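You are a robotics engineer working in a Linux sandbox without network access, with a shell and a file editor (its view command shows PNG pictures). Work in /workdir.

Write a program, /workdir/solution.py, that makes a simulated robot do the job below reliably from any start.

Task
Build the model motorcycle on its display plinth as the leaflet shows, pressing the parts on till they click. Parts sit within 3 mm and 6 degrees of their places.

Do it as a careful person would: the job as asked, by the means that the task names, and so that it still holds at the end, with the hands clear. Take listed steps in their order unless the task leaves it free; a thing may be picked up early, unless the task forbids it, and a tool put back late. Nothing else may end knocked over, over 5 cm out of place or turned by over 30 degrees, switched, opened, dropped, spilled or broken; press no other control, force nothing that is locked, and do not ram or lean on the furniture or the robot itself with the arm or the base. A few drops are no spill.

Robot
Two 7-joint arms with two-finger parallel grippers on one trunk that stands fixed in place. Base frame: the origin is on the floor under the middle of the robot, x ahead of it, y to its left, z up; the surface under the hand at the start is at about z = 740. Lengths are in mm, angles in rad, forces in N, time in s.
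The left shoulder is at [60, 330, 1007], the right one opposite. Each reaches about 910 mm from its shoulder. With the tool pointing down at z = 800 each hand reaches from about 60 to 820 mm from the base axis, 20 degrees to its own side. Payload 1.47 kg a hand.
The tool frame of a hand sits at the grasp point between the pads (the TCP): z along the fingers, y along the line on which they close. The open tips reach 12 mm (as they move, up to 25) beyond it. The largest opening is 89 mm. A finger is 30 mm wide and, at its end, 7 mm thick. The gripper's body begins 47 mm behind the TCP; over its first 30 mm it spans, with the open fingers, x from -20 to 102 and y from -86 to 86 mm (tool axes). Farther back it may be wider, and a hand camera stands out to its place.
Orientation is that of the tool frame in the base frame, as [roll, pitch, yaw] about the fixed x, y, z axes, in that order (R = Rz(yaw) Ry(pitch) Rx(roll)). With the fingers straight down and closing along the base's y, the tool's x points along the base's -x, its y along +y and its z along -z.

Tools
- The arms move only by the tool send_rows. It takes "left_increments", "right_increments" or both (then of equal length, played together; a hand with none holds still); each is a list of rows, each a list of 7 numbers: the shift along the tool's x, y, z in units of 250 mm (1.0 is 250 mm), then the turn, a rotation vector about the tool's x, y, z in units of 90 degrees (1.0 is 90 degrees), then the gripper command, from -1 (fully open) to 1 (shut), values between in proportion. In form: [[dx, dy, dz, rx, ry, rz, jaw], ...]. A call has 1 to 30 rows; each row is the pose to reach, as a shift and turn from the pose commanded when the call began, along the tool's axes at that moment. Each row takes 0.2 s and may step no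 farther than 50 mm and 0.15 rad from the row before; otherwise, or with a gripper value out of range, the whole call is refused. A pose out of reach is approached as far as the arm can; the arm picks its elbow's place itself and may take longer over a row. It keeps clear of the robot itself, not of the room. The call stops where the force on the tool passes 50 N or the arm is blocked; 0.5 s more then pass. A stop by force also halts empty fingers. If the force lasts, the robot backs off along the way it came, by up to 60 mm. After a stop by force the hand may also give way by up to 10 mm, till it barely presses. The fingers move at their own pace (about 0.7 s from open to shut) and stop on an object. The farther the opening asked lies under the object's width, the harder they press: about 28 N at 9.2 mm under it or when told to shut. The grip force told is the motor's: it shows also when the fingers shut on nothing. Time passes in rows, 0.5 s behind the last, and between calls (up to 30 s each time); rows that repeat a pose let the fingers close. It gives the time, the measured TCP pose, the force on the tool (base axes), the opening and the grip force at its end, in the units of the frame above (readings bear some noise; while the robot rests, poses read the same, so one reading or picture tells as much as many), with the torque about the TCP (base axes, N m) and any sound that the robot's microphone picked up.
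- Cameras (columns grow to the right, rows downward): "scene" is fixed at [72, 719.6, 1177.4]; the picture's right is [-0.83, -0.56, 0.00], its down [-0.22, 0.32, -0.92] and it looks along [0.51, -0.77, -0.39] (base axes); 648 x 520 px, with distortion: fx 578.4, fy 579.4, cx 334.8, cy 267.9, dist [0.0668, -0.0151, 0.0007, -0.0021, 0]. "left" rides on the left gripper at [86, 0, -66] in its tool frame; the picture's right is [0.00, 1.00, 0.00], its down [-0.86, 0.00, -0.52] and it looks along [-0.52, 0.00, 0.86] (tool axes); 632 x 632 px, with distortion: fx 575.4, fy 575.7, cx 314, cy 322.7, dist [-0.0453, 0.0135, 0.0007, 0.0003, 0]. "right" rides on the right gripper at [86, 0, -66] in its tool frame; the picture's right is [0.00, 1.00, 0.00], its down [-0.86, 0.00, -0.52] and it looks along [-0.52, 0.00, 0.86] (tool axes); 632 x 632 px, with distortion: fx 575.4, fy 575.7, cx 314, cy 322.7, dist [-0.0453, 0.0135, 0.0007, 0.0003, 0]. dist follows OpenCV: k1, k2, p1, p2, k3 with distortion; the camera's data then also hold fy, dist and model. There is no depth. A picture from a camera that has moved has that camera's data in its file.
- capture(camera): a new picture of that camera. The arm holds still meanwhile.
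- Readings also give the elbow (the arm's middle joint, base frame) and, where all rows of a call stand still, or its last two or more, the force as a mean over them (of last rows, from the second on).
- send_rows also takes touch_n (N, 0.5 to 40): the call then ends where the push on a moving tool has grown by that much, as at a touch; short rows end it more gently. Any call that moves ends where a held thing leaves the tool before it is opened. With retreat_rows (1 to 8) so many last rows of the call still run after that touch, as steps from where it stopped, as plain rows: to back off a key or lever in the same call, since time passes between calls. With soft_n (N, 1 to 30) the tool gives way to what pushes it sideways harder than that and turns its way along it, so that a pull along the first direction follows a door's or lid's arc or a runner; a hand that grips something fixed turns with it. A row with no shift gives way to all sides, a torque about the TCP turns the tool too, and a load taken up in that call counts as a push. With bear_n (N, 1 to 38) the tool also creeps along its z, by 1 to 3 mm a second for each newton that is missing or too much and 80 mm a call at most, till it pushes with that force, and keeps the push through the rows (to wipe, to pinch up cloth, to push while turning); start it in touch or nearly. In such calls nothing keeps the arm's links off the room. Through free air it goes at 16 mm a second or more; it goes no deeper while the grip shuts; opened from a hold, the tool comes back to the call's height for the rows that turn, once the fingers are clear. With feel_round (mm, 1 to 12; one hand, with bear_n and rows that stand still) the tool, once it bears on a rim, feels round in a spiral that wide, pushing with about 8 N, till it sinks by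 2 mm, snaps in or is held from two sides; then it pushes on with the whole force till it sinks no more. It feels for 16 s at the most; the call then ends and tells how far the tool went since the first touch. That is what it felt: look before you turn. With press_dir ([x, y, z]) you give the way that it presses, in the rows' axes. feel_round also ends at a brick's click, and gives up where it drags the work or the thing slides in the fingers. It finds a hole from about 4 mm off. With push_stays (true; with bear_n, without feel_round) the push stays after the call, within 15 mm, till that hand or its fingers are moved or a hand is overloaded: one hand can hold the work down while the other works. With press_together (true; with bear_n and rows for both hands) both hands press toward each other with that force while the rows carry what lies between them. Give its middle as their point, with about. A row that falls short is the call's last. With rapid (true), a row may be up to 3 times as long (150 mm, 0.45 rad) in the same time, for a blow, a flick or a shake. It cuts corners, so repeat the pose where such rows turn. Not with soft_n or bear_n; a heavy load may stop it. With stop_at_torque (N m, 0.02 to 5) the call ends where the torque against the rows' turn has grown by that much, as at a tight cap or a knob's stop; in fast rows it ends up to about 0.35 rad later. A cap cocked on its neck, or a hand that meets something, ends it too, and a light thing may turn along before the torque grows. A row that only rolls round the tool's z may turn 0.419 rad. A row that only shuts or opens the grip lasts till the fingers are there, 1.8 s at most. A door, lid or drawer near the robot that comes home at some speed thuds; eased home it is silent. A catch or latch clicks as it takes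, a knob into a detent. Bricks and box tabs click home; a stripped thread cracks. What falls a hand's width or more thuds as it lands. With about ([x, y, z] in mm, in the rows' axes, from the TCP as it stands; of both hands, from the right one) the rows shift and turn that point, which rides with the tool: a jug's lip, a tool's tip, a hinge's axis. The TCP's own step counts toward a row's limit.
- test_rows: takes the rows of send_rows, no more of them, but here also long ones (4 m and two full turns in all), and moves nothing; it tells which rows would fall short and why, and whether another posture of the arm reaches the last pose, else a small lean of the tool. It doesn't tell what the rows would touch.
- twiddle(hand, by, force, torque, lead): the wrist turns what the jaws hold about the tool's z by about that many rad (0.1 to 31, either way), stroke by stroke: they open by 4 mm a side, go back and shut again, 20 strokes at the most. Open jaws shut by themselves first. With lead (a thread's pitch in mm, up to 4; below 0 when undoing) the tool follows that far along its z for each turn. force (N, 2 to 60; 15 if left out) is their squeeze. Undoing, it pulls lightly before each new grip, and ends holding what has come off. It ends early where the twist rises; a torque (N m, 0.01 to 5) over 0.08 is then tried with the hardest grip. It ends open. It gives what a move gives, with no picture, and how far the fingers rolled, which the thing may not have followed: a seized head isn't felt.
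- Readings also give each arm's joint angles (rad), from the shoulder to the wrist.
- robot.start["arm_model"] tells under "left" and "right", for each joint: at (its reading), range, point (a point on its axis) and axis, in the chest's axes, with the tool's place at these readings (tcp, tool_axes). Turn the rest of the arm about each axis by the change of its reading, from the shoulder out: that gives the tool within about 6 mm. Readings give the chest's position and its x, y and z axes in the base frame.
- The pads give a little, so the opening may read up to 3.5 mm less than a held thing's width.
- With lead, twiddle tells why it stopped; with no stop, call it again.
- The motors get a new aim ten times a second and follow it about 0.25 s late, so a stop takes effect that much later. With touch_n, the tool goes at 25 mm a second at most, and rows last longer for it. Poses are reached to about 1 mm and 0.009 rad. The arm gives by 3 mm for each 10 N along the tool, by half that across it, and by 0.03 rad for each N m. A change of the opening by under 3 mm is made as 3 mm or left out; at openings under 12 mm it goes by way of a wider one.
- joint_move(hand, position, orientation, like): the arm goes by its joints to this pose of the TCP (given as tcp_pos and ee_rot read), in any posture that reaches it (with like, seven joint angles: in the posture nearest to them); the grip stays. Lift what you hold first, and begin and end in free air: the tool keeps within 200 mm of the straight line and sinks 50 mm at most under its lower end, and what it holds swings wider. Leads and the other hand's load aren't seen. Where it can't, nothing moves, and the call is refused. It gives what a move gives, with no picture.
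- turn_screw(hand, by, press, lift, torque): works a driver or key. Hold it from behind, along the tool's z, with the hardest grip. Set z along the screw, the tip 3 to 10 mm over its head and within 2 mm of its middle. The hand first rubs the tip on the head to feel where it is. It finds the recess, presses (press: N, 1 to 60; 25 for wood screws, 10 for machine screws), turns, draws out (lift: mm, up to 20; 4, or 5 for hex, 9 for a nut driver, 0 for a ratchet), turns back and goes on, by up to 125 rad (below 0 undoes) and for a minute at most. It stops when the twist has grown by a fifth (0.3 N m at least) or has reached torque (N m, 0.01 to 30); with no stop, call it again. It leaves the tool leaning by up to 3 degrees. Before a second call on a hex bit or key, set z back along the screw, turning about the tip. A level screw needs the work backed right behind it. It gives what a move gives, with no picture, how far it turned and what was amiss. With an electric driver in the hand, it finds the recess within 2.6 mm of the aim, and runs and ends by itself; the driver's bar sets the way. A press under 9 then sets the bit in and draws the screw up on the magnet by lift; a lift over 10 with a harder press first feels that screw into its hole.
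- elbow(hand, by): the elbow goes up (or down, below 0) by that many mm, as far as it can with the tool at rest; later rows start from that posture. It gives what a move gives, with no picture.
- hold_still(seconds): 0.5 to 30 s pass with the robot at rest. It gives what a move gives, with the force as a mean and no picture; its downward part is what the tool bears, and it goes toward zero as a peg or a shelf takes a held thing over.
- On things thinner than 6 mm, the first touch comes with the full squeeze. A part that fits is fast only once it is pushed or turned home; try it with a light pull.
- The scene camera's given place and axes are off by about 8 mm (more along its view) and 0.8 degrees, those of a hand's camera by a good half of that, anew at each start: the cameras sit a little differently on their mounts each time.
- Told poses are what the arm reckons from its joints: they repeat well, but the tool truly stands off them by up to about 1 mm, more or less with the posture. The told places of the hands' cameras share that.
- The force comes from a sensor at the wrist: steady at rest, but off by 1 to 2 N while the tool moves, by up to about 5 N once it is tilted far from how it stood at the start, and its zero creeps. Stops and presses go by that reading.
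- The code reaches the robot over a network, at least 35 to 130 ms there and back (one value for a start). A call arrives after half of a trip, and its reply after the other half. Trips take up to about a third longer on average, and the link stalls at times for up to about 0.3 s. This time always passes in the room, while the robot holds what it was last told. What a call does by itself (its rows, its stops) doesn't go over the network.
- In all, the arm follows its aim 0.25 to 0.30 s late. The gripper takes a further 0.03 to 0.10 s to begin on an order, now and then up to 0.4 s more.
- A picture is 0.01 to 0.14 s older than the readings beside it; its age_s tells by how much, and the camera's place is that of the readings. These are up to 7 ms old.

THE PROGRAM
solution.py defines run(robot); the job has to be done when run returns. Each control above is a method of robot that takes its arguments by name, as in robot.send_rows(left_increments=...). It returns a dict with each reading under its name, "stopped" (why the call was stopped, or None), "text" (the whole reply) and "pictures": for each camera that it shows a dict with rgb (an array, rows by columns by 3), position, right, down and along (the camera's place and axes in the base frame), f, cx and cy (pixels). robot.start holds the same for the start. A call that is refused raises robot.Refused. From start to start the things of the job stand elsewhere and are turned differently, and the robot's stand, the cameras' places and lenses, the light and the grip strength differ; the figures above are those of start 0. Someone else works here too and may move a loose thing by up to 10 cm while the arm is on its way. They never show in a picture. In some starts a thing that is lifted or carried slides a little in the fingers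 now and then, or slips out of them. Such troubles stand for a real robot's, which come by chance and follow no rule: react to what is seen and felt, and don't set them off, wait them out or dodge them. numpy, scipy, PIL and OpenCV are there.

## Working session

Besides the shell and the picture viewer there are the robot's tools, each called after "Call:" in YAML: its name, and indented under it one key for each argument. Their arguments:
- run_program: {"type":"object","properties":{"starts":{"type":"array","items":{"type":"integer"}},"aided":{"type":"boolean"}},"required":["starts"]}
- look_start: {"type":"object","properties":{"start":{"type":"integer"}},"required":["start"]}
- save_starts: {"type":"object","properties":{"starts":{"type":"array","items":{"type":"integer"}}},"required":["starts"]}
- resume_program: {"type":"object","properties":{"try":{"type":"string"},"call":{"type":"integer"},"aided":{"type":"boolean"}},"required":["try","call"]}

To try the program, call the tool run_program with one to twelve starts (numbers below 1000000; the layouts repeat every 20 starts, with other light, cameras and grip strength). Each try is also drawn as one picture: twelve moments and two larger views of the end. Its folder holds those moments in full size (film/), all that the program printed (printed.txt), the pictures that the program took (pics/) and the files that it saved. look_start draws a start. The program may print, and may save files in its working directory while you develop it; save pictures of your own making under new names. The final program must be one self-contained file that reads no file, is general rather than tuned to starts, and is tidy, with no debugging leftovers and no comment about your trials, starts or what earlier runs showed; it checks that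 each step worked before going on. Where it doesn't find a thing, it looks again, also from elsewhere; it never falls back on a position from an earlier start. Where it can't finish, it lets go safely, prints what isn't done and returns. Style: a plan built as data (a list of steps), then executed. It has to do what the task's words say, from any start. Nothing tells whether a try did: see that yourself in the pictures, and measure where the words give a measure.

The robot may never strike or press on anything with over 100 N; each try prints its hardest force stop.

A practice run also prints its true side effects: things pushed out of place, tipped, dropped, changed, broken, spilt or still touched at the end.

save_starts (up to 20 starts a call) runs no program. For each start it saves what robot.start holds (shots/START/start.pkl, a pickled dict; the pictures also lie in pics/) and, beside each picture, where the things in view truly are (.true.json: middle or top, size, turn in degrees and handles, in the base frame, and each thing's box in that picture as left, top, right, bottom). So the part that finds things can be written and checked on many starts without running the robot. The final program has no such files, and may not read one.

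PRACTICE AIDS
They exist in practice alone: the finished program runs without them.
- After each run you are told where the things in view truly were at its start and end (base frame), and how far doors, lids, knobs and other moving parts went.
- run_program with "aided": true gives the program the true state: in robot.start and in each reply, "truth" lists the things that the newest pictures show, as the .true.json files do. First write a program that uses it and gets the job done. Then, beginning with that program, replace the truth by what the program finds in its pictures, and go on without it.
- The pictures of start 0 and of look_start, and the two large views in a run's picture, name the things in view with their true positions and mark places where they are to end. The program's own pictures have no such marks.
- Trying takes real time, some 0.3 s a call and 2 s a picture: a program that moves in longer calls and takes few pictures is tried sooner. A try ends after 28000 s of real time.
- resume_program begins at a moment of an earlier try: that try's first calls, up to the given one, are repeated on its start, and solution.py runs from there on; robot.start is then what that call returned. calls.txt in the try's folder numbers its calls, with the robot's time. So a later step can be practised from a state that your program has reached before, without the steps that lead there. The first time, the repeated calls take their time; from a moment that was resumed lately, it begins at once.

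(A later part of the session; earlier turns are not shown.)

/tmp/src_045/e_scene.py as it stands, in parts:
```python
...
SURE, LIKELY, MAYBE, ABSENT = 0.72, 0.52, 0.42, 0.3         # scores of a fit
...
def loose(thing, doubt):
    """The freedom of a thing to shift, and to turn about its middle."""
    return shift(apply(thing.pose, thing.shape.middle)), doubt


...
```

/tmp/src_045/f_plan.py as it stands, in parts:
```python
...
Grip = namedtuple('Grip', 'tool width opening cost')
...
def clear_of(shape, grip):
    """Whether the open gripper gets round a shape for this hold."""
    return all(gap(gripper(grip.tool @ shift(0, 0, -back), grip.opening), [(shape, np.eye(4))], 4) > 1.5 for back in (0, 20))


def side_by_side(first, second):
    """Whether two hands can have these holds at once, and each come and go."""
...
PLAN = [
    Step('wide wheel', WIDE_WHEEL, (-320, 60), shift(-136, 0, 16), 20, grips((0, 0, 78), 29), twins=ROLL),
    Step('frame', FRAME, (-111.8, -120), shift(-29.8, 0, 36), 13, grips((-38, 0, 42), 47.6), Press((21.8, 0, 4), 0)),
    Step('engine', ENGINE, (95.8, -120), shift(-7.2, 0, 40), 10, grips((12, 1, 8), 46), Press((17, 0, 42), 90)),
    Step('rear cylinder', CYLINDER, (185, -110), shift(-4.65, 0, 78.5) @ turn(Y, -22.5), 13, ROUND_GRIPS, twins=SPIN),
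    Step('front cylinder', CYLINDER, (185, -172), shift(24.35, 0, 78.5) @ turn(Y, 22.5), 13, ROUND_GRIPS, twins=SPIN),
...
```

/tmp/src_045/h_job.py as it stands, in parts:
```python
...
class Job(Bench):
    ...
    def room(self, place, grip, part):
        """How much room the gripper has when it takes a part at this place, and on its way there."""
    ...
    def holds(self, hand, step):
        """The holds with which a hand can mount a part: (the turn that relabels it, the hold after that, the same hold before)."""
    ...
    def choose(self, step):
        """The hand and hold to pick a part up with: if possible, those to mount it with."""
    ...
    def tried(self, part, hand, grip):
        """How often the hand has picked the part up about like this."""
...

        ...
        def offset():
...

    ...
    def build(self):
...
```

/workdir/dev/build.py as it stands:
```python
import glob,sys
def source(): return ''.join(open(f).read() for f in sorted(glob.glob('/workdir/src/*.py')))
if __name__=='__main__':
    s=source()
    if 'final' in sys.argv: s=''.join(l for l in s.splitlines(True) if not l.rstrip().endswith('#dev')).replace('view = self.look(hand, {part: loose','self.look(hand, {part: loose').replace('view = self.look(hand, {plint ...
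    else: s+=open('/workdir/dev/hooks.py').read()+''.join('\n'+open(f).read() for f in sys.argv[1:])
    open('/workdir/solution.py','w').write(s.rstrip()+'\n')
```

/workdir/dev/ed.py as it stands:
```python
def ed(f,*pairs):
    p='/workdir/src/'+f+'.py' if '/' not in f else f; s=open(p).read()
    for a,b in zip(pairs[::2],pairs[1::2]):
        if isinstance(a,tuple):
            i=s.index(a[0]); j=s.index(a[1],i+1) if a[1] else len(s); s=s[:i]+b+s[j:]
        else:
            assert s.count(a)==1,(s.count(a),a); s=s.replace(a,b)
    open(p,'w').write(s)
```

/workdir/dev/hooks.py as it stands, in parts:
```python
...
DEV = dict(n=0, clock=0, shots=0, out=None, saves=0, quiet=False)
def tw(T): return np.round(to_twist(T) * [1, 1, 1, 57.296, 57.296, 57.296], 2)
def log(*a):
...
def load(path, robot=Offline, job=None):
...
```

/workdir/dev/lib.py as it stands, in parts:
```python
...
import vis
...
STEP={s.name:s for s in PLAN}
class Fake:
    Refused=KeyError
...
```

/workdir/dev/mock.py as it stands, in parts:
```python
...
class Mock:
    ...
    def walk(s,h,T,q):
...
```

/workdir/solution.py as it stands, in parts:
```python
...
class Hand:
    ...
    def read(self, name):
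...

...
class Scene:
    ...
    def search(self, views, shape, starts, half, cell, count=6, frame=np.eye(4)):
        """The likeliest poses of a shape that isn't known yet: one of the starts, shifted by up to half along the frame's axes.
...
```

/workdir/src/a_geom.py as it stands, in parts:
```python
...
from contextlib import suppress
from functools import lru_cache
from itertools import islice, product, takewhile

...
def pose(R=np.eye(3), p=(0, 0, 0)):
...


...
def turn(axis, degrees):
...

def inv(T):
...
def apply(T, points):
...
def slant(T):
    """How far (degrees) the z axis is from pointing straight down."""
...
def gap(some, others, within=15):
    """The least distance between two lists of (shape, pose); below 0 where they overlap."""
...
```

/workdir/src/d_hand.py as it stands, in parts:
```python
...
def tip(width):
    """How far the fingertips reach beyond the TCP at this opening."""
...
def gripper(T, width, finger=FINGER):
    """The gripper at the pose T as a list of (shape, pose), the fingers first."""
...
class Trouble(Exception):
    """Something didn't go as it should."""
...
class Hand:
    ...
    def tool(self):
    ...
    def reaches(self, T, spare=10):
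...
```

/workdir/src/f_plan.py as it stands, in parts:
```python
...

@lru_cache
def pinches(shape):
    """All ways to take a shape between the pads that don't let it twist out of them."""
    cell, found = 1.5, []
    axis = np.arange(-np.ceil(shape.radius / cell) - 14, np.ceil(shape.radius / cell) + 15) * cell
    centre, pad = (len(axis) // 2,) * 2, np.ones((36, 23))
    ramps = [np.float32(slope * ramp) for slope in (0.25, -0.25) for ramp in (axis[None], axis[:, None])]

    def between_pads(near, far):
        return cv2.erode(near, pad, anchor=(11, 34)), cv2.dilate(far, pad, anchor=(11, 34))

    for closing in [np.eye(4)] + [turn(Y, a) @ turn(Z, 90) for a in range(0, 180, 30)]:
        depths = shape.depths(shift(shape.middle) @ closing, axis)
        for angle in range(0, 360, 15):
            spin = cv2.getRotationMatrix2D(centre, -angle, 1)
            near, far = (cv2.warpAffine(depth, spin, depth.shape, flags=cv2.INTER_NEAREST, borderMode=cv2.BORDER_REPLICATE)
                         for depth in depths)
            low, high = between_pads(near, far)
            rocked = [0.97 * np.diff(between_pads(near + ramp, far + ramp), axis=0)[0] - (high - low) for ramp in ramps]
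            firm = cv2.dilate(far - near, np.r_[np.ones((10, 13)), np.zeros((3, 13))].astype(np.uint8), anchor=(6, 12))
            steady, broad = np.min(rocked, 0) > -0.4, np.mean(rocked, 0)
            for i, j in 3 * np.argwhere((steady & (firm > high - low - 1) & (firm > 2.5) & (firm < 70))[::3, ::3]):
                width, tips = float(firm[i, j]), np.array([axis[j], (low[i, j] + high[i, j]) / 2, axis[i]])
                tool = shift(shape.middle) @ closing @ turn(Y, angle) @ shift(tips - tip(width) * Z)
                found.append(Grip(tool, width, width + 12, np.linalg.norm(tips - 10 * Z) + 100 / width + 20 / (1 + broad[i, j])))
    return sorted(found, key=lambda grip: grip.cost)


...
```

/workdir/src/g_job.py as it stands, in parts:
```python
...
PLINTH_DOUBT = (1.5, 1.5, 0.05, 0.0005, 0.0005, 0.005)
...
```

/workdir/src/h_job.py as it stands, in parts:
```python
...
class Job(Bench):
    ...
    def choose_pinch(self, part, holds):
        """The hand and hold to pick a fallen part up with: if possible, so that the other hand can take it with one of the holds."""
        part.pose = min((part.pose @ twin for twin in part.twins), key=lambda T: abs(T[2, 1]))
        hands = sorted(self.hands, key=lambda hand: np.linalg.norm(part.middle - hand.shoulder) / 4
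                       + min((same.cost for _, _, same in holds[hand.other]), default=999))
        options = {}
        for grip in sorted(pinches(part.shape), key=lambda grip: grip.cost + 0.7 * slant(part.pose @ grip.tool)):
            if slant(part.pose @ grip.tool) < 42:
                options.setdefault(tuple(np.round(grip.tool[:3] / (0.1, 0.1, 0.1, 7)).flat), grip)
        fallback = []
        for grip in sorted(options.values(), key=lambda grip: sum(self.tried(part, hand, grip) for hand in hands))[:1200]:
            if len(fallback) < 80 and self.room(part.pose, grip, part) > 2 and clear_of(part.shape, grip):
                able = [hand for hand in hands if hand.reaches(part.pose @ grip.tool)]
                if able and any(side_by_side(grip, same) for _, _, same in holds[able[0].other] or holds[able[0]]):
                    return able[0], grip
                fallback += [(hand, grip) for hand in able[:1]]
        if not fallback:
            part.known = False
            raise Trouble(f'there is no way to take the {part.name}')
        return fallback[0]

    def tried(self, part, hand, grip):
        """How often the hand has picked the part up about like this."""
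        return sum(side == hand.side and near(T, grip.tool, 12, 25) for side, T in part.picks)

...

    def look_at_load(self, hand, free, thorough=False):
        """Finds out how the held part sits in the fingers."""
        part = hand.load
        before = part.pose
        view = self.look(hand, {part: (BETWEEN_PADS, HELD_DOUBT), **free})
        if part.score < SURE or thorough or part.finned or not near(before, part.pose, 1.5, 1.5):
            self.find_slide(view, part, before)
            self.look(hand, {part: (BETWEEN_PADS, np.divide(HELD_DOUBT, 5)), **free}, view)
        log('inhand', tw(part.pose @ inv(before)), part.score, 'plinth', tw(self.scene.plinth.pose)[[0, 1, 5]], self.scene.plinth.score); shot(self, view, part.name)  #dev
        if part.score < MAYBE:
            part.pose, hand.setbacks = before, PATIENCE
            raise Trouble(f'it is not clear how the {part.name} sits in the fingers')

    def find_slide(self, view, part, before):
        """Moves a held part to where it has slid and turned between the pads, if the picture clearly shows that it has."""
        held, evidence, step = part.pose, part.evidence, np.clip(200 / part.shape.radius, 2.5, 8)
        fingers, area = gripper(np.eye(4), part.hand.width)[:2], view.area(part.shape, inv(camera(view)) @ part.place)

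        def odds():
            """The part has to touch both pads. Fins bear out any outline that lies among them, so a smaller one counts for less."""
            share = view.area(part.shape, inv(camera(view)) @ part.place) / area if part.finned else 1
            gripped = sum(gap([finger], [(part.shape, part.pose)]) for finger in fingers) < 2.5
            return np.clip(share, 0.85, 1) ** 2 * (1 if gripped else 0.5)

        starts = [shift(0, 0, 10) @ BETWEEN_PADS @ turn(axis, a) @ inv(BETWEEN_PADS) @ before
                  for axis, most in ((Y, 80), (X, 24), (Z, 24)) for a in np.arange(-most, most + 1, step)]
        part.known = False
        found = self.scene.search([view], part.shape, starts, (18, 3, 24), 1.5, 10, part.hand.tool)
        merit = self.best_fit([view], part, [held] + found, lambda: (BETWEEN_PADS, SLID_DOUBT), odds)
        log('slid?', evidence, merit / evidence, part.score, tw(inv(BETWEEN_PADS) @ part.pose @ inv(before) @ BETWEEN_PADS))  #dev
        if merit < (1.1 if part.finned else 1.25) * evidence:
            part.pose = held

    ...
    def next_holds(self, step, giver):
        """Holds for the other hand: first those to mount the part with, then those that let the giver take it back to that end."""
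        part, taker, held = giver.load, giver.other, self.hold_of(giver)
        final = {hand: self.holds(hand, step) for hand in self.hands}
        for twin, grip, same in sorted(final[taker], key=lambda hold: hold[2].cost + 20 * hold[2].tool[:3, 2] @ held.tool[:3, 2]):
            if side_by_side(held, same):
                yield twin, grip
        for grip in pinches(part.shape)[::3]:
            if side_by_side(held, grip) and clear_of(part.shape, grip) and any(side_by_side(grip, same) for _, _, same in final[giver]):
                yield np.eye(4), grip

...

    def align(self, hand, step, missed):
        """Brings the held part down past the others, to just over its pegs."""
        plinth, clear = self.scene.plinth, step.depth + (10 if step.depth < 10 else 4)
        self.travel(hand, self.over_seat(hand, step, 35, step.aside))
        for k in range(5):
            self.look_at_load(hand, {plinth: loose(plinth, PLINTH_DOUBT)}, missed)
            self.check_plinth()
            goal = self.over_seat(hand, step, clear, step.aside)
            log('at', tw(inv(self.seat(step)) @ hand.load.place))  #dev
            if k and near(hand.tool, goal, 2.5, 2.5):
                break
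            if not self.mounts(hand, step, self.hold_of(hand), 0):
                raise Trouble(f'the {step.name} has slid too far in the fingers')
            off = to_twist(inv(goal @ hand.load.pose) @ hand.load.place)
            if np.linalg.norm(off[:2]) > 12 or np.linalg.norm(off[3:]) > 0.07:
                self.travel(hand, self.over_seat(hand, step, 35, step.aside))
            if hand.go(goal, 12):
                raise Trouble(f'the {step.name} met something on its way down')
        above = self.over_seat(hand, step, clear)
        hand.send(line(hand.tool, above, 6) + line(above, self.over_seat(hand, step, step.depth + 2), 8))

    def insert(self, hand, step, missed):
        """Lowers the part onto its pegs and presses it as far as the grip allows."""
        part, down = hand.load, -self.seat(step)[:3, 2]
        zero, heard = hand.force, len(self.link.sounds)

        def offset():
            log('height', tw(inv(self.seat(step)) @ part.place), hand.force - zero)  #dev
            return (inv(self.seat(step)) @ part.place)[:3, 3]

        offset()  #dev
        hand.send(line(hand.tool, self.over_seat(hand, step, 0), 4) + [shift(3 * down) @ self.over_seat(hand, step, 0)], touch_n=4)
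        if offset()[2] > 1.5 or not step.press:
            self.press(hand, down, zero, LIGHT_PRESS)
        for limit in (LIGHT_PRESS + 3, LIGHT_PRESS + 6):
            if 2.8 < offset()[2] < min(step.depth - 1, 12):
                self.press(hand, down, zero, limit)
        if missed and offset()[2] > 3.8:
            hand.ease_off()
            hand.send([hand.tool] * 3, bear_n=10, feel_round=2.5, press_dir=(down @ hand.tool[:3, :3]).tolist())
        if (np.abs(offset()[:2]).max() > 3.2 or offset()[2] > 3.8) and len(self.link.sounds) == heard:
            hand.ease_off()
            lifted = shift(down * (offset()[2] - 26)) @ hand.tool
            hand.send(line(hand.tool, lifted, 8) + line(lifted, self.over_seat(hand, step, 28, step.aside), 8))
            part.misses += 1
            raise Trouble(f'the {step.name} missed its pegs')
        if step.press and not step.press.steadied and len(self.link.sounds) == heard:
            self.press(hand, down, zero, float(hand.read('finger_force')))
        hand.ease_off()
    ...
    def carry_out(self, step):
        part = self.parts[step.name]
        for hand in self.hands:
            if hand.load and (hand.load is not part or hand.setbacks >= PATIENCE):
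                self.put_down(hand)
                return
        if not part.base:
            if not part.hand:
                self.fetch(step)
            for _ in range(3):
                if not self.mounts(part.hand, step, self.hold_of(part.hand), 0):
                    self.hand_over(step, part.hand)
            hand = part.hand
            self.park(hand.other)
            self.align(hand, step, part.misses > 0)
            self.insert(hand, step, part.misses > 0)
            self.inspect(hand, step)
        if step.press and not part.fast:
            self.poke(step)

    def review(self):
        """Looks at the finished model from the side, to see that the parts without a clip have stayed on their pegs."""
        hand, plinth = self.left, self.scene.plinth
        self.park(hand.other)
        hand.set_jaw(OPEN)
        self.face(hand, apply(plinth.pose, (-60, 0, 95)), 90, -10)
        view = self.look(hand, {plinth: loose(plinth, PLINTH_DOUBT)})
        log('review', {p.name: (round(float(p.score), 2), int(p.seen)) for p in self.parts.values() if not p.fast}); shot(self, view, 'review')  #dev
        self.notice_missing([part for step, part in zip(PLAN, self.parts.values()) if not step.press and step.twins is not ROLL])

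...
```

View /tmp/a.png

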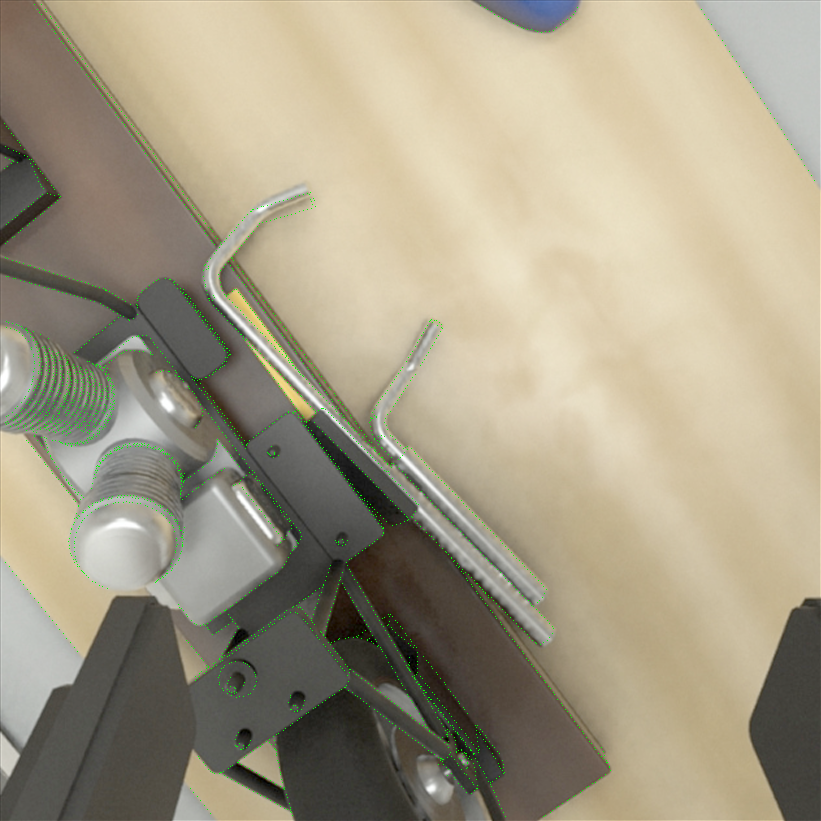

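```bash
cd /workdir/dev; cat > /tmp/e1.py <<'EOF'
from ed import ed
ed('h_job', "if merit < (1.1 if part.finned else 1.25) * evidence:", "if merit < 1.1 * evidence:",
"""        if missed and offset()[2] > 3.8:
""", """        if part.misses and offset()[2] > 3:
""",
"if (np.abs(offset()[:2]).max() > 3.2 or offset()[2] > 3.8) and len", "if (np.abs(offset()[:2]).max() > 3.2 or offset()[2] > (3.8 if part.misses > 1 else 3)) and len",
"def insert(self, hand, step, missed):", "def insert(self, hand, step):",
"def align(self, hand, step, missed):", "def align(self, hand, step):",
"{plinth: loose(plinth, PLINTH_DOUBT)}, missed)", "{plinth: loose(plinth, PLINTH_DOUBT)})",
"def look_at_load(self, hand, free, thorough=False):", "def look_at_load(self, hand, free):",
"if part.score < SURE or thorough or part.finned", "if part.score < SURE or part.misses or part.finned",
"""            self.align(hand, step, part.misses > 0)
            self.insert(hand, step, part.misses > 0)
""", """            self.align(hand, step)
            self.insert(hand, step)
""")
ed('f_plan', '''@lru_cache
def pinches(shape):
    """All ways to take a shape between the pads that don't let it twist out of them."""''',
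'''SQUARE = [np.eye(4)] + [turn(Y, a) @ turn(Z, 90) for a in range(0, 180, 30)]
LEVEL = [turn(Z, a) @ turn(X, lean) for a in range(0, 180, 15) for lean in (0, 20, -20)]


def pinches(shape, closings):
    """All ways to take a shape between the pads that don't let it twist out of them; they close along the y of one of the closings."""''',
"for closing in [np.eye(4)] + [turn(Y, a) @ turn(Z, 90) for a in range(0, 180, 30)]:", "for closing in closings:")
ed('a_geom', "from functools import lru_cache\n", "")
ed('h_job', "for grip in pinches(part.shape)[::3]:", "for grip in pinches(part.shape, SQUARE)[::3]:",
("        options = {}\n        for grip in sorted(pinches(part.shape)", "    def tried("),
'''        for closings in (SQUARE, [inv(pose(part.pose[:3, :3])) @ T for T in LEVEL]):
            fallback = []
            for grip in self.pinches_from_above(part, closings)[:1200]:
                if len(fallback) < 80 and self.room(part.pose, grip, part) > 2 and clear_of(part.shape, grip):
                    able = [hand for hand in hands if hand.reaches(part.pose @ grip.tool)]
                    if able and any(side_by_side(grip, same) for _, _, same in holds[able[0].other] or holds[able[0]]):
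                        return able[0], grip
                    fallback += [(hand, grip) for hand in able[:1]]
            if fallback:
                return fallback[0]
        part.known = False
        raise Trouble(f'there is no way to take the {part.name}')

    def pinches_from_above(self, part, closings):
        """Different ways to pinch a part as it lies: the best first, those tried before last."""
        options = {}
        for grip in sorted(pinches(part.shape, closings), key=lambda grip: grip.cost + 0.7 * slant(part.pose @ grip.tool)):
            if slant(part.pose @ grip.tool) < 42:
                options.setdefault(tuple(np.round(grip.tool[:3] / (0.1, 0.1, 0.1, 7)).flat), grip)
        return sorted(options.values(), key=lambda grip: sum(self.tried(part, hand, grip) for hand in self.hands))

''')
EOF
PYTHONPATH=. python /tmp/e1.py; grep -n "lru_cache\|pinches(" ../src/*.py
cat > t1.py <<'EOF'
from v import *
fs=sorted(glob.glob('/workdir/runs/045_start138/s*found_exhaust.pkl')); print(fs[:2])
job,(v,)=load(fs[0]); p=job.parts['exhaust']; print(DEV['n'],tw(p.pose),p.score)
t=time.time(); P=job.pinches_from_above(p,[inv(pose(p.pose[:3,:3]))@T for T in LEVEL]); print(len(P),time.time()-t)
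R=[(job.room(p.pose,g,p),g) for g in P[:1200]]; print(time.time()-t)
for k,(r,g) in enumerate(R):
    if r>2: print(k,round(r,1),round(g.width,1),round(g.cost),round(slant(p.pose@g.tool)),tw(p.pose@g.tool),apply(g.tool,(0,0,tip(g.width))),g.tool[:3,1],clear_of(p.shape,g))
t=time.time(); hand,g=job.choose(STEP['exhaust']); print(time.time()-t,hand.side,g.width,tw(p.pose@g.tool),apply(g.tool,(0,0,tip(g.width))),g.tool[:3,1])
EOF
python t1.py | head -60
```

```text
../src/f_plan.py:24:def pinches(shape, closings):
../src/h_job.py:86:        for grip in sorted(pinches(part.shape, closings), key=lambda grip: grip.cost + 0.7 * slant(part.pose @ grip.tool)):
../src/h_job.py:203:        for grip in pinches(part.shape, SQUARE)[::3]:
['/workdir/runs/045_start138/s047_v_found_exhaust.pkl', '/workdir/runs/045_start138/s050_v_found_exhaust.pkl']
322 [-47.46 -41.29  27.88 124.84   6.17   7.07] 0.7393446737026479
20 0.8663580417633057
0.9215991497039795Traceback (most recent call last):
  File "/workdir/dev/t1.py", line 8, in <module>
    t=time.time(); hand,g=job.choose(STEP['exhaust']); print(time.time()-t,hand.side,g.width,tw(p.pose@g.tool),apply(g.tool,(0,0,tip(g.width))),g.tool[:3,1])
                          ~~~~~~~~~~^^^^^^^^^^^^^^^^^
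  File "/workdir/src/h_job.py", line 60, in choose
    return self.choose_pinch(part, holds)
           ~~~~~~~~~~~~~~~~~^^^^^^^^^^^^^
  File "/workdir/src/h_job.py", line 81, in choose_pinch
    raise Trouble(f'there is no way to take the {part.name}')
lib.Trouble: there is no way to take the exhaust
```

```bash
cd /workdir/dev; cat > /tmp/e1.py <<'EOF'
from ed import ed
ed('f_plan', "LEVEL = [turn(Z, a) @ turn(X, lean) for a in range(0, 180, 15) for lean in (0, 20, -20)]", "ASKEW = [turn(axis, a) for axis in (X, Z) for a in range(15, 180, 15)]")
ed('h_job', "(SQUARE, [inv(pose(part.pose[:3, :3])) @ T for T in LEVEL])", "(SQUARE, ASKEW)")
EOF
PYTHONPATH=. python /tmp/e1.py; sed -i 's/\[inv(pose(p.pose\[:3,:3\]))@T for T in LEVEL\]/ASKEW/' t1.py; python t1.py | awk 'NR<25 || NR%10==0 {print} END{print}'
```

```text
['/workdir/runs/045_start138/s047_v_found_exhaust.pkl', '/workdir/runs/045_start138/s050_v_found_exhaust.pkl']
322 [-47.46 -41.29  27.88 124.84   6.17   7.07] 0.7393446737026479
608 0.8699517250061035
4.577675819396973
4.577675819396973Traceback (most recent call last):
  File "/workdir/dev/t1.py", line 8, in <module>
    t=time.time(); hand,g=job.choose(STEP['exhaust']); print(time.time()-t,hand.side,g.width,tw(p.pose@g.tool),apply(g.tool,(0,0,tip(g.width))),g.tool[:3,1])
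                          ~~~~~~~~~~^^^^^^^^^^^^^^^^^
  File "/workdir/src/h_job.py", line 60, in choose
    return self.choose_pinch(part, holds)
           ~~~~~~~~~~~~~~~~~^^^^^^^^^^^^^
  File "/workdir/src/h_job.py", line 81, in choose_pinch
    raise Trouble(f'there is no way to take the {part.name}')
lib.Trouble: there is no way to take the exhaust
```

```bash
cd /workdir/dev; cat > t1.py <<'EOF'
from v import *
fs=sorted(glob.glob('/workdir/runs/045_start138/s*found_exhaust.pkl')); print(fs[:2])
job,(v,)=load(fs[0]); p=job.parts['exhaust']; print(DEV['n'],tw(p.pose),p.score)
t=time.time(); P=job.pinches_from_above(p,ASKEW); print(len(P),time.time()-t)
R=sorted([(job.room(p.pose,g,p),g) for g in P[:1200]],key=lambda e:-e[0]); print(time.time()-t)
for k,(r,g) in enumerate(R[:14]):
    T=p.pose@g.tool
    print(k,round(r,1),round(g.width,1),round(g.cost),round(slant(T)),apply(T,(0,0,tip(g.width))),T[:3,2],T[:3,1],clear_of(p.shape,g), [(th.name,k2,round(x,1)) for th in job.scene.things[1:] if th is not p for k2,b in enumerate(gripper(T,g.opening)) if (x:=gap([b],[(th.shape,th.place)]))<2])
print(apply(p.pose,[(-97.3, -0.4, 11.9),(-85.75, -0.4, 21.4),(80, -0.3, 12.5), (88.7, 0.2, 17.6), (93.8, 2.7, 45.9), (82.9, 16.9, 60.15),(8.1, -0.2, 24.65), (12.2, 2.3, 50.2), (18.2, 17.8, 62.4)]))
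print(Counter(round(r) for r,g in R))
EOF
python t1.py
```

```text
['/workdir/runs/045_start138/s047_v_found_exhaust.pkl', '/workdir/runs/045_start138/s050_v_found_exhaust.pkl']
322 [-47.46 -41.29  27.88 124.84   6.17   7.07] 0.7393446737026479
608 0.8526942729949951
4.612659692764282
0 1.1 9.2 126 36 [-150.37  -62.9    14.47] [-0.29  0.52 -0.8 ] [ 0.13 -0.81 -0.57] True []
1 -1.9 6.5 51 36 [-55.73 -50.56  33.47] [-0.29  0.52 -0.8 ] [ 0.13 -0.81 -0.57] True [('frame', 1, np.float64(-1.6))]
2 -1.9 49.6 43 20 [-44.28 -56.31  25.79] [ 0.    0.34 -0.94] [-0.99 -0.12 -0.05] True [('frame', 1, np.float64(-0.8))]
3 -2.0 17.9 76 23 [-111.78  -62.15   12.87] [-0.25  0.3  -0.92] [ 0.13 -0.93 -0.34] True [('plinth', 1, np.float64(-0.6)), ('wide wheel', 3, np.float64(1.7)), ('frame', 3, np.float64(-2.9))]
4 -2.0 5.5 77 39 [  6.87 -43.75  22.1 ] [ 0.23  0.58 -0.78] [ 0.13 -0.81 -0.57] True [('plinth', 0, np.float64(-1.0)), ('plinth', 1, np.float64(-0.7)), ('frame', 1, np.float64(-2.2))]
5 -2.1 9.0 124 23 [-149.16  -62.68   13.22] [-0.25  0.3  -0.92] [ 0.13 -0.93 -0.34] False [('plinth', 1, np.float64(-2.0))]
6 -2.2 17.9 69 27 [-99.7  -60.69  13.6 ] [ 0.26  0.36 -0.89] [ 0.13 -0.93 -0.34] True [('plinth', 1, np.float64(-1.3))]
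7 -2.2 9.0 127 20 [-148.87  -61.2     9.29] [ 0.    0.34 -0.94] [ 0.13 -0.93 -0.34] True [('plinth', 1, np.float64(-2.3))]
8 -2.3 6.5 52 39 [-52.55 -50.66  34.32] [ 0.23  0.58 -0.78] [ 0.13 -0.81 -0.57] True [('frame', 1, np.float64(-2.3))]
9 -2.4 49.6 45 10 [-44.14 -59.69  31.57] [ 0.07 -0.17 -0.98] [-0.99 -0.12 -0.05] True [('frame', 1, np.float64(-1.0)), ('frame', 4, np.float64(1.0))]
10 -2.4 17.9 58 23 [-93.39 -59.75  13.48] [-0.25  0.3  -0.92] [ 0.13 -0.93 -0.34] True [('plinth', 1, np.float64(-0.1)), ('frame', 3, np.float64(-4.0))]
11 -2.4 5.4 72 27 [  1.45 -43.93  19.56] [ 0.26  0.36 -0.89] [ 0.13 -0.93 -0.34] False [('plinth', 0, np.float64(0.6)), ('plinth', 1, np.float64(0.8)), ('frame', 1, np.float64(-3.5)), ('rear cylinder', 3, np.float64(-2.8))]
12 -2.4 5.4 81 20 [  7.29 -42.12  16.77] [ 0.    0.34 -0.94] [ 0.13 -0.93 -0.34] True [('plinth', 0, np.float64(-2.1)), ('plinth', 1, np.float64(-5.2)), ('frame', 1, np.float64(-3.4)), ('rear cylinder', 3, np.float64(-2.5))]
13 -2.4 5.4 76 20 [  2.82 -42.65  16.56] [ 0.    0.34 -0.94] [ 0.13 -0.93 -0.34] True [('plinth', 0, np.float64(-2.1)), ('plinth', 1, np.float64(-1.3)), ('frame', 1, np.float64(-2.8)), ('rear cylinder', 3, np.float64(-3.7))]
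[[-142.38  -62.74   16.04]
 [-129.71  -69.01   11.18]
 [  33.43  -41.36   24.37]
 [  42.73  -44.7    22.28]
 [  51.51  -68.44    8.41]
 [  42.99  -89.47   11.38]
 [ -36.26  -60.16   14.03]
 [ -28.82  -81.79    1.68]
 [ -20.82  -99.81    7.7 ]]
Counter({-9: 323, -26: 42, -25: 29, -3: 24, -2: 20, -8: 17, -27: 16, -24: 15, -12: 14, -18: 13, -6: 11, -15: 11, -13: 9, -5: 8, -17: 7, -7: 6, -21: 6, -22: 6, -11: 5, -16: 5, -4: 4, -19: 4, -10: 3, -20: 3, -23: 3, -28: 2, 1: 1, -14: 1})
```

```bash
cd /workdir/dev; cat > /tmp/e1.py <<'EOF'
from ed import ed
ed('f_plan', "def pinches(shape, closings):", "def pinches(shape, closings, spare):", "Grip(tool, width, width + 12, np", "Grip(tool, width, width + spare, np")
ed('h_job', "for closings in (SQUARE, ASKEW):", "for closings, spare, least in ((SQUARE, 12, 2), (SQUARE + ASKEW, 6, 0.5)):",
"self.pinches_from_above(part, closings)[:1200]", "self.pinches_from_above(part, closings, spare)[:1200]",
"self.room(part.pose, grip, part) > 2 and clear_of", "self.room(part.pose, grip, part) > least and clear_of",
"def pinches_from_above(self, part, closings):", "def pinches_from_above(self, part, closings, spare):",
"pinches(part.shape, closings)", "pinches(part.shape, closings, spare)",
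"pinches(part.shape, SQUARE)", "pinches(part.shape, SQUARE, 12)")
EOF
PYTHONPATH=. python /tmp/e1.py; cat > t1.py <<'EOF'
from v import *
fs=sorted(glob.glob('/workdir/runs/045_start138/s*found_exhaust.pkl')); print(fs[:2])
job,(v,)=load(fs[0]); p=job.parts['exhaust']; print(DEV['n'],tw(p.pose),p.score)
t=time.time(); hand,g=job.choose(STEP['exhaust']); T=p.pose@g.tool; print(time.time()-t,hand.side,g.width,g.opening,apply(T,(0,0,tip(g.width))),T[:3,2],T[:3,1],apply(g.tool,(0,0,tip(g.width))),g.tool[:3,1],job.room(p.pose,g,p))
EOF
python t1.py
cat > x4.py <<'EOF'
def run(robot):
    import glob
    job,_=load('/workdir/runs/045_start138/s047_v_found_exhaust.pkl',robot)
    del PLAN[6:]
    try: job.build()
    except (Trouble,Stuck) as t: log('STUCK',t)
    log('END',job.link.sounds)
EOF
python build.py x4.py; sed -n 318,325p ../runs/045_start138/calls.txt
```

```text
['/workdir/runs/045_start138/s047_v_found_exhaust.pkl', '/workdir/runs/045_start138/s050_v_found_exhaust.pkl']
322 [-47.46 -41.29  27.88 124.84   6.17   7.07] 0.7393446737026479
4.55025053024292 left 18.694236755371094 24.694236755371094 [-98.9  -60.54  14.42] [-0.29  0.52 -0.8 ] [ 0.13 -0.81 -0.57] [-54.01  -1.62  16.65] [-0.  0.  1.] 1.331696246296687
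318 503.1 s send_rows
319 503.1 s capture
320 503.2 s test_rows
321 506.2 s send_rows
322 506.3 s capture
323 533.7 s test_rows
324 535.0 s send_rows
325 535.0 s capture
```

Call:
resume_program:
  try: "045_start138"
  call: 322

```text
start 138: the program ran to its end; ended at 575 s after 46 calls; force stops 0; side effects: none; picture: runs/046_start138/film.png
truly, at the start (base frame, mm): wide wheel middle [644.0, 295.0, 799.0], turned -85.0 degrees; narrow wheel middle [697.0, -343.0, 799.0], turned -85.0 degrees; finned cylinder middle [517.0, -223.0, 765.0], turned -85.0 degrees; finned cylinder middle [455.0, -228.0, 765.0], turned -85.0 degrees; pillion pad middle [438.0, 237.0, 752.0], turned -85.0 degrees; leather pannier middle [367.0, 327.0, 764.0], turned -85.0 degrees; leather pannier middle [375.0, 232.0, 764.0], turned -85.0 degrees; main frame middle [479.0, 72.0, 796.0], turned -85.0 degrees; engine block middle [500.0, -134.0, 771.0], turned -85.0 degrees; twin exhaust middle [397.0, 45.0, 778.0], turned -85.0 degrees; frame backbone middle [554.0, -373.0, 785.0], turned -85.0 degrees; rear fender middle [529.0, 289.0, 776.0], turned -85.0 degrees; painted tank middle [414.0, -130.0, 760.0], turned -85.0 degrees; rider saddle middle [429.0, 336.0, 752.0], turned -85.0 degrees; front fork middle [627.0, -379.0, 807.0], turned -85.0 degrees; round headlamp middle [449.0, -314.0, 771.0], turned -85.0 degrees
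truly, at the end (base frame, mm): wide wheel middle [599.0, 107.0, 815.0], turned -85.0 degrees; narrow wheel middle [698.0, -343.0, 799.0], turned -85.0 degrees; finned cylinder middle [610.0, -17.0, 843.0], turned -68.0 degrees; finned cylinder middle [614.0, -61.0, 843.0], turned -87.0 degrees; pillion pad middle [438.0, 237.0, 752.0], turned -85.0 degrees; leather pannier middle [367.0, 327.0, 764.0], turned -85.0 degrees; leather pannier middle [375.0, 232.0, 764.0], turned -85.0 degrees; main frame middle [605.0, 0.0, 832.0], turned -85.0 degrees; engine block middle [611.0, -21.0, 812.0], turned -85.0 degrees; twin exhaust middle [578.0, 11.0, 818.0], turned -85.0 degrees; frame backbone middle [555.0, -373.0, 785.0], turned -85.0 degrees; rear fender middle [529.0, 289.0, 776.0], turned -85.0 degrees; painted tank middle [414.0, -130.0, 760.0], turned -85.0 degrees; rider saddle middle [429.0, 336.0, 752.0], turned -85.0 degrees; front fork middle [627.0, -379.0, 807.0], turned -85.0 degrees; round headlamp middle [449.0, -314.0, 771.0], turned -85.0 degrees
```

```bash
cd /workdir/dev; cut -c1-200 ../runs/046_start138/log.txt
```

```text
322 0s ##### exhaust 0
325 514s laid left cost 62.64 [ 0.15  1.15 -0.02  0.78  0.33 -0.04] 0.72
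328 518s grasped 19.5 18.69 27.7 [ 0.21  0.23 -0.37 -0.07 -0.05 -0.18]
330 519s slid? 1.32 3.93 0.49 [-3.25  1.49  3.94  2.73 -3.12 -0.6 ]
330 519s inhand [-2.42  2.21  3.97  2.73 -3.11 -0.59] 0.49 plinth [-0.84  0.23  0.23] 0.33
331 519s slid? 5.05 1.47 0.57 [ 2.35  0.27 -1.57  2.28 -0.47 -0.68]
331 519s inhand [ 2.48  0.85 -1.55  2.27 -0.47 -0.68] 0.57 plinth [-0.84  0.23  0.23] 0.34
331 519s handover left cost 0.0 5.8 [ -14.31  -68.54  167.94    2.11 -131.29  -24.29] [ -63.18 -110.75  128.52  123.06   82.51   65.54]
337 531s slid? 8.93 1.23 0.77 [ 3.26  0.78 -0.65  3.73 -0.22 -1.48]
337 531s offered [ 3.14  1.3   0.56  4.02  0.86 -0.38] 0.78
339 534s offered [-0.08 -0.02 -0.07 -0.05  0.08 -0.02] 0.79
342 538s grasped 6.0 5.8 26.8 [ 0.23 -0.02  0.31 -0.06  0.23  0.24]
350 550s inhand [ 0.04  0.09  0.08  0.65 -0.18 -0.3 ] 0.86 plinth [-0.81  0.24  0.27] 0.92
350 550s at [ 0.15 -6.8  96.06  0.12  0.32  0.22]
352 553s inhand [ 0.25  0.05 -0.07  0.03  0.07 -0.47] 0.87 plinth [-0.84  0.22  0.28] 0.7
352 553s at [-0.28 -7.27 16.11  0.1   0.33  0.74]
353 555s height [-0.44  0.13  8.5  -0.06 -0.05 -0.24] [0. 0. 0.]
354 556s height [ 0.77 -0.12  2.28 -0.19 -0.07 -0.24] [0.21 0.19 0.9 ]
354 556s    push 9 [0.21 0.19 0.9 ] 0.0 [0. 0.] [0. 0. 0.]
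355 557s    push 9 [0.09 0.01 5.7 ] 0.4 [-0.17  0.31] [-0.64  1.05  4.  ]
356 558s    push 9 [ 1.28 -1.38  9.21] 0.2 [-0.35  0.63] [-1.    1.69  6.01]
356 558s height [ 0.35  0.44  2.09 -0.28  0.02 -0.3 ] [ 1.28 -1.38  9.21]
356 558s height [ 0.35  0.44  2.09 -0.28  0.02 -0.3 ] [ 1.28 -1.38  9.21]
356 558s height [ 0.35  0.44  2.09 -0.28  0.02 -0.3 ] [ 1.28 -1.38  9.21]
356 558s height [ 0.35  0.44  2.09 -0.28  0.02 -0.3 ] [ 1.28 -1.38  9.21]
356 558s    push 27.3 [ 1.28 -1.38  9.21] 0.0 [0. 0.] [-1.    1.69  6.01]
357 559s    push 27.3 [ 2.08 -1.23 14.41] 0.7 [-0.02 -0.3 ] [-1.71  2.44  9.71]
358 560s    call send_rows {} {'heard': 'snap'}
358 560s    push 27.3 [ 2.5  -0.94 20.31] 1.5 [-0.05 -0.6 ] [-2.57  3.16 13.31]
359 562s    eased [ 0.28 -0.22  2.2 ] [0. 0. 0.]
362 564s after [0.53 1.07 0.96 0.94 0.07 1.31] 0.79 plinth [-0.83  0.21  0.28]
362 564s == saved s009_exhaust.pkl cpu 12 MB 198
368 575s review {'wide wheel': (0.86, 133), 'rear cylinder': (0.65, 135), 'front cylinder': (0.79, 177), 'backbone': (0.0, 0), 'fender': (0.0, 0), 'saddle': (0.0, 0), 'tank': (0.0, 0), 'narrow wheel':
368 575s END ['snap', 'snap', 'snap']
```

```bash
cd /workdir/dev; cat > /tmp/e1.py <<'EOF'
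from ed import ed
ed('a_geom', "import re\n", '''"""Builds the model motorcycle on its plinth.

The parts are modelled as convex solids, whose edges are fitted to the pictures of the hand cameras. PLAN lists them in
the leaflet's order. Job fetches each part, turns it upright from hand to hand if it has fallen over, sets it on its
pegs and presses it till its clip is heard. Each step is checked by sight, touch and sound, and is repeated if it failed.
"""
import re
''')
ed('h_job', "                log('TROUBLE', trouble)  #dev\n", "                log('TROUBLE', trouble)  #dev\n                print(f'Setback: {trouble}.')\n")
EOF
PYTHONPATH=. python /tmp/e1.py; python build.py final; cd ..; python -m pyflakes solution.py 2>&1 | head; python - <<'EOF'
import ast,re,collections
s=open('/workdir/solution.py').read(); t=ast.parse(s)
print(len(s.splitlines()),max(map(len,s.splitlines())))
# unused locals / args
for f in ast.walk(t):
    if isinstance(f,ast.FunctionDef):
        st=[n.id for n in ast.walk(f) if isinstance(n,ast.Name) and isinstance(n.ctx,ast.Store)]+[a.arg for a in f.args.args]
        ld={n.id for n in ast.walk(f) if isinstance(n,ast.Name) and isinstance(n.ctx,ast.Load)}
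        u=set(st)-ld-{'_'}
        if u: print('unused in',f.name,u)
names=collections.Counter(re.findall(r'\w+',s))
for n in ast.walk(t):
    if isinstance(n,(ast.FunctionDef,ast.ClassDef)) and names[n.name]<2: print('unused def',n.name)
    if isinstance(n,ast.Name) and names[n.id]<2 and isinstance(n.ctx,ast.Store): print('unused name',n.id)
st={n.attr for n in ast.walk(t) if isinstance(n,ast.Attribute) and isinstance(n.ctx,ast.Store)}
ld={n.attr for n in ast.walk(t) if isinstance(n,ast.Attribute) and isinstance(n.ctx,ast.Load)}
print('attrs never read',st-ld)
print([l for l in s.splitlines() if re.search(r'\blog\(|\bshot\(|\bsave\(|DEV|open\(|#dev',l)])
EOF
```

```text
python3.13: No module named pyflakes
1769 148
unused in covers {'self'}
unused in approach {'self'}
unused in withdraw {'self'}
unused in aim {'self'}
unused in notice_missing {'self'}
unused in tried {'self'}
unused in hold_of {'self'}
attrs never read {'__doc__', 'solid'}
[]
```

```bash
cd /workdir/dev; cat > /tmp/e1.py <<'EOF'
from ed import ed
ed('a_geom', "self.points, self.paint, self.solid = points[keep], paints[keep], solid[keep]", "self.points, self.paint = points[keep], paints[keep]",
"        self.blend = i[edge], j[edge], t[keep]  #dev\n", "")
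EOF
PYTHONPATH=. python /tmp/e1.py; python build.py; timeout 500 python mock.py 1 | tail -3; cp -r ../src /tmp/src_047
```

```text
layout 1 [ 560.5  -114.95  -86.  ]
  time 384 cpu 20
```

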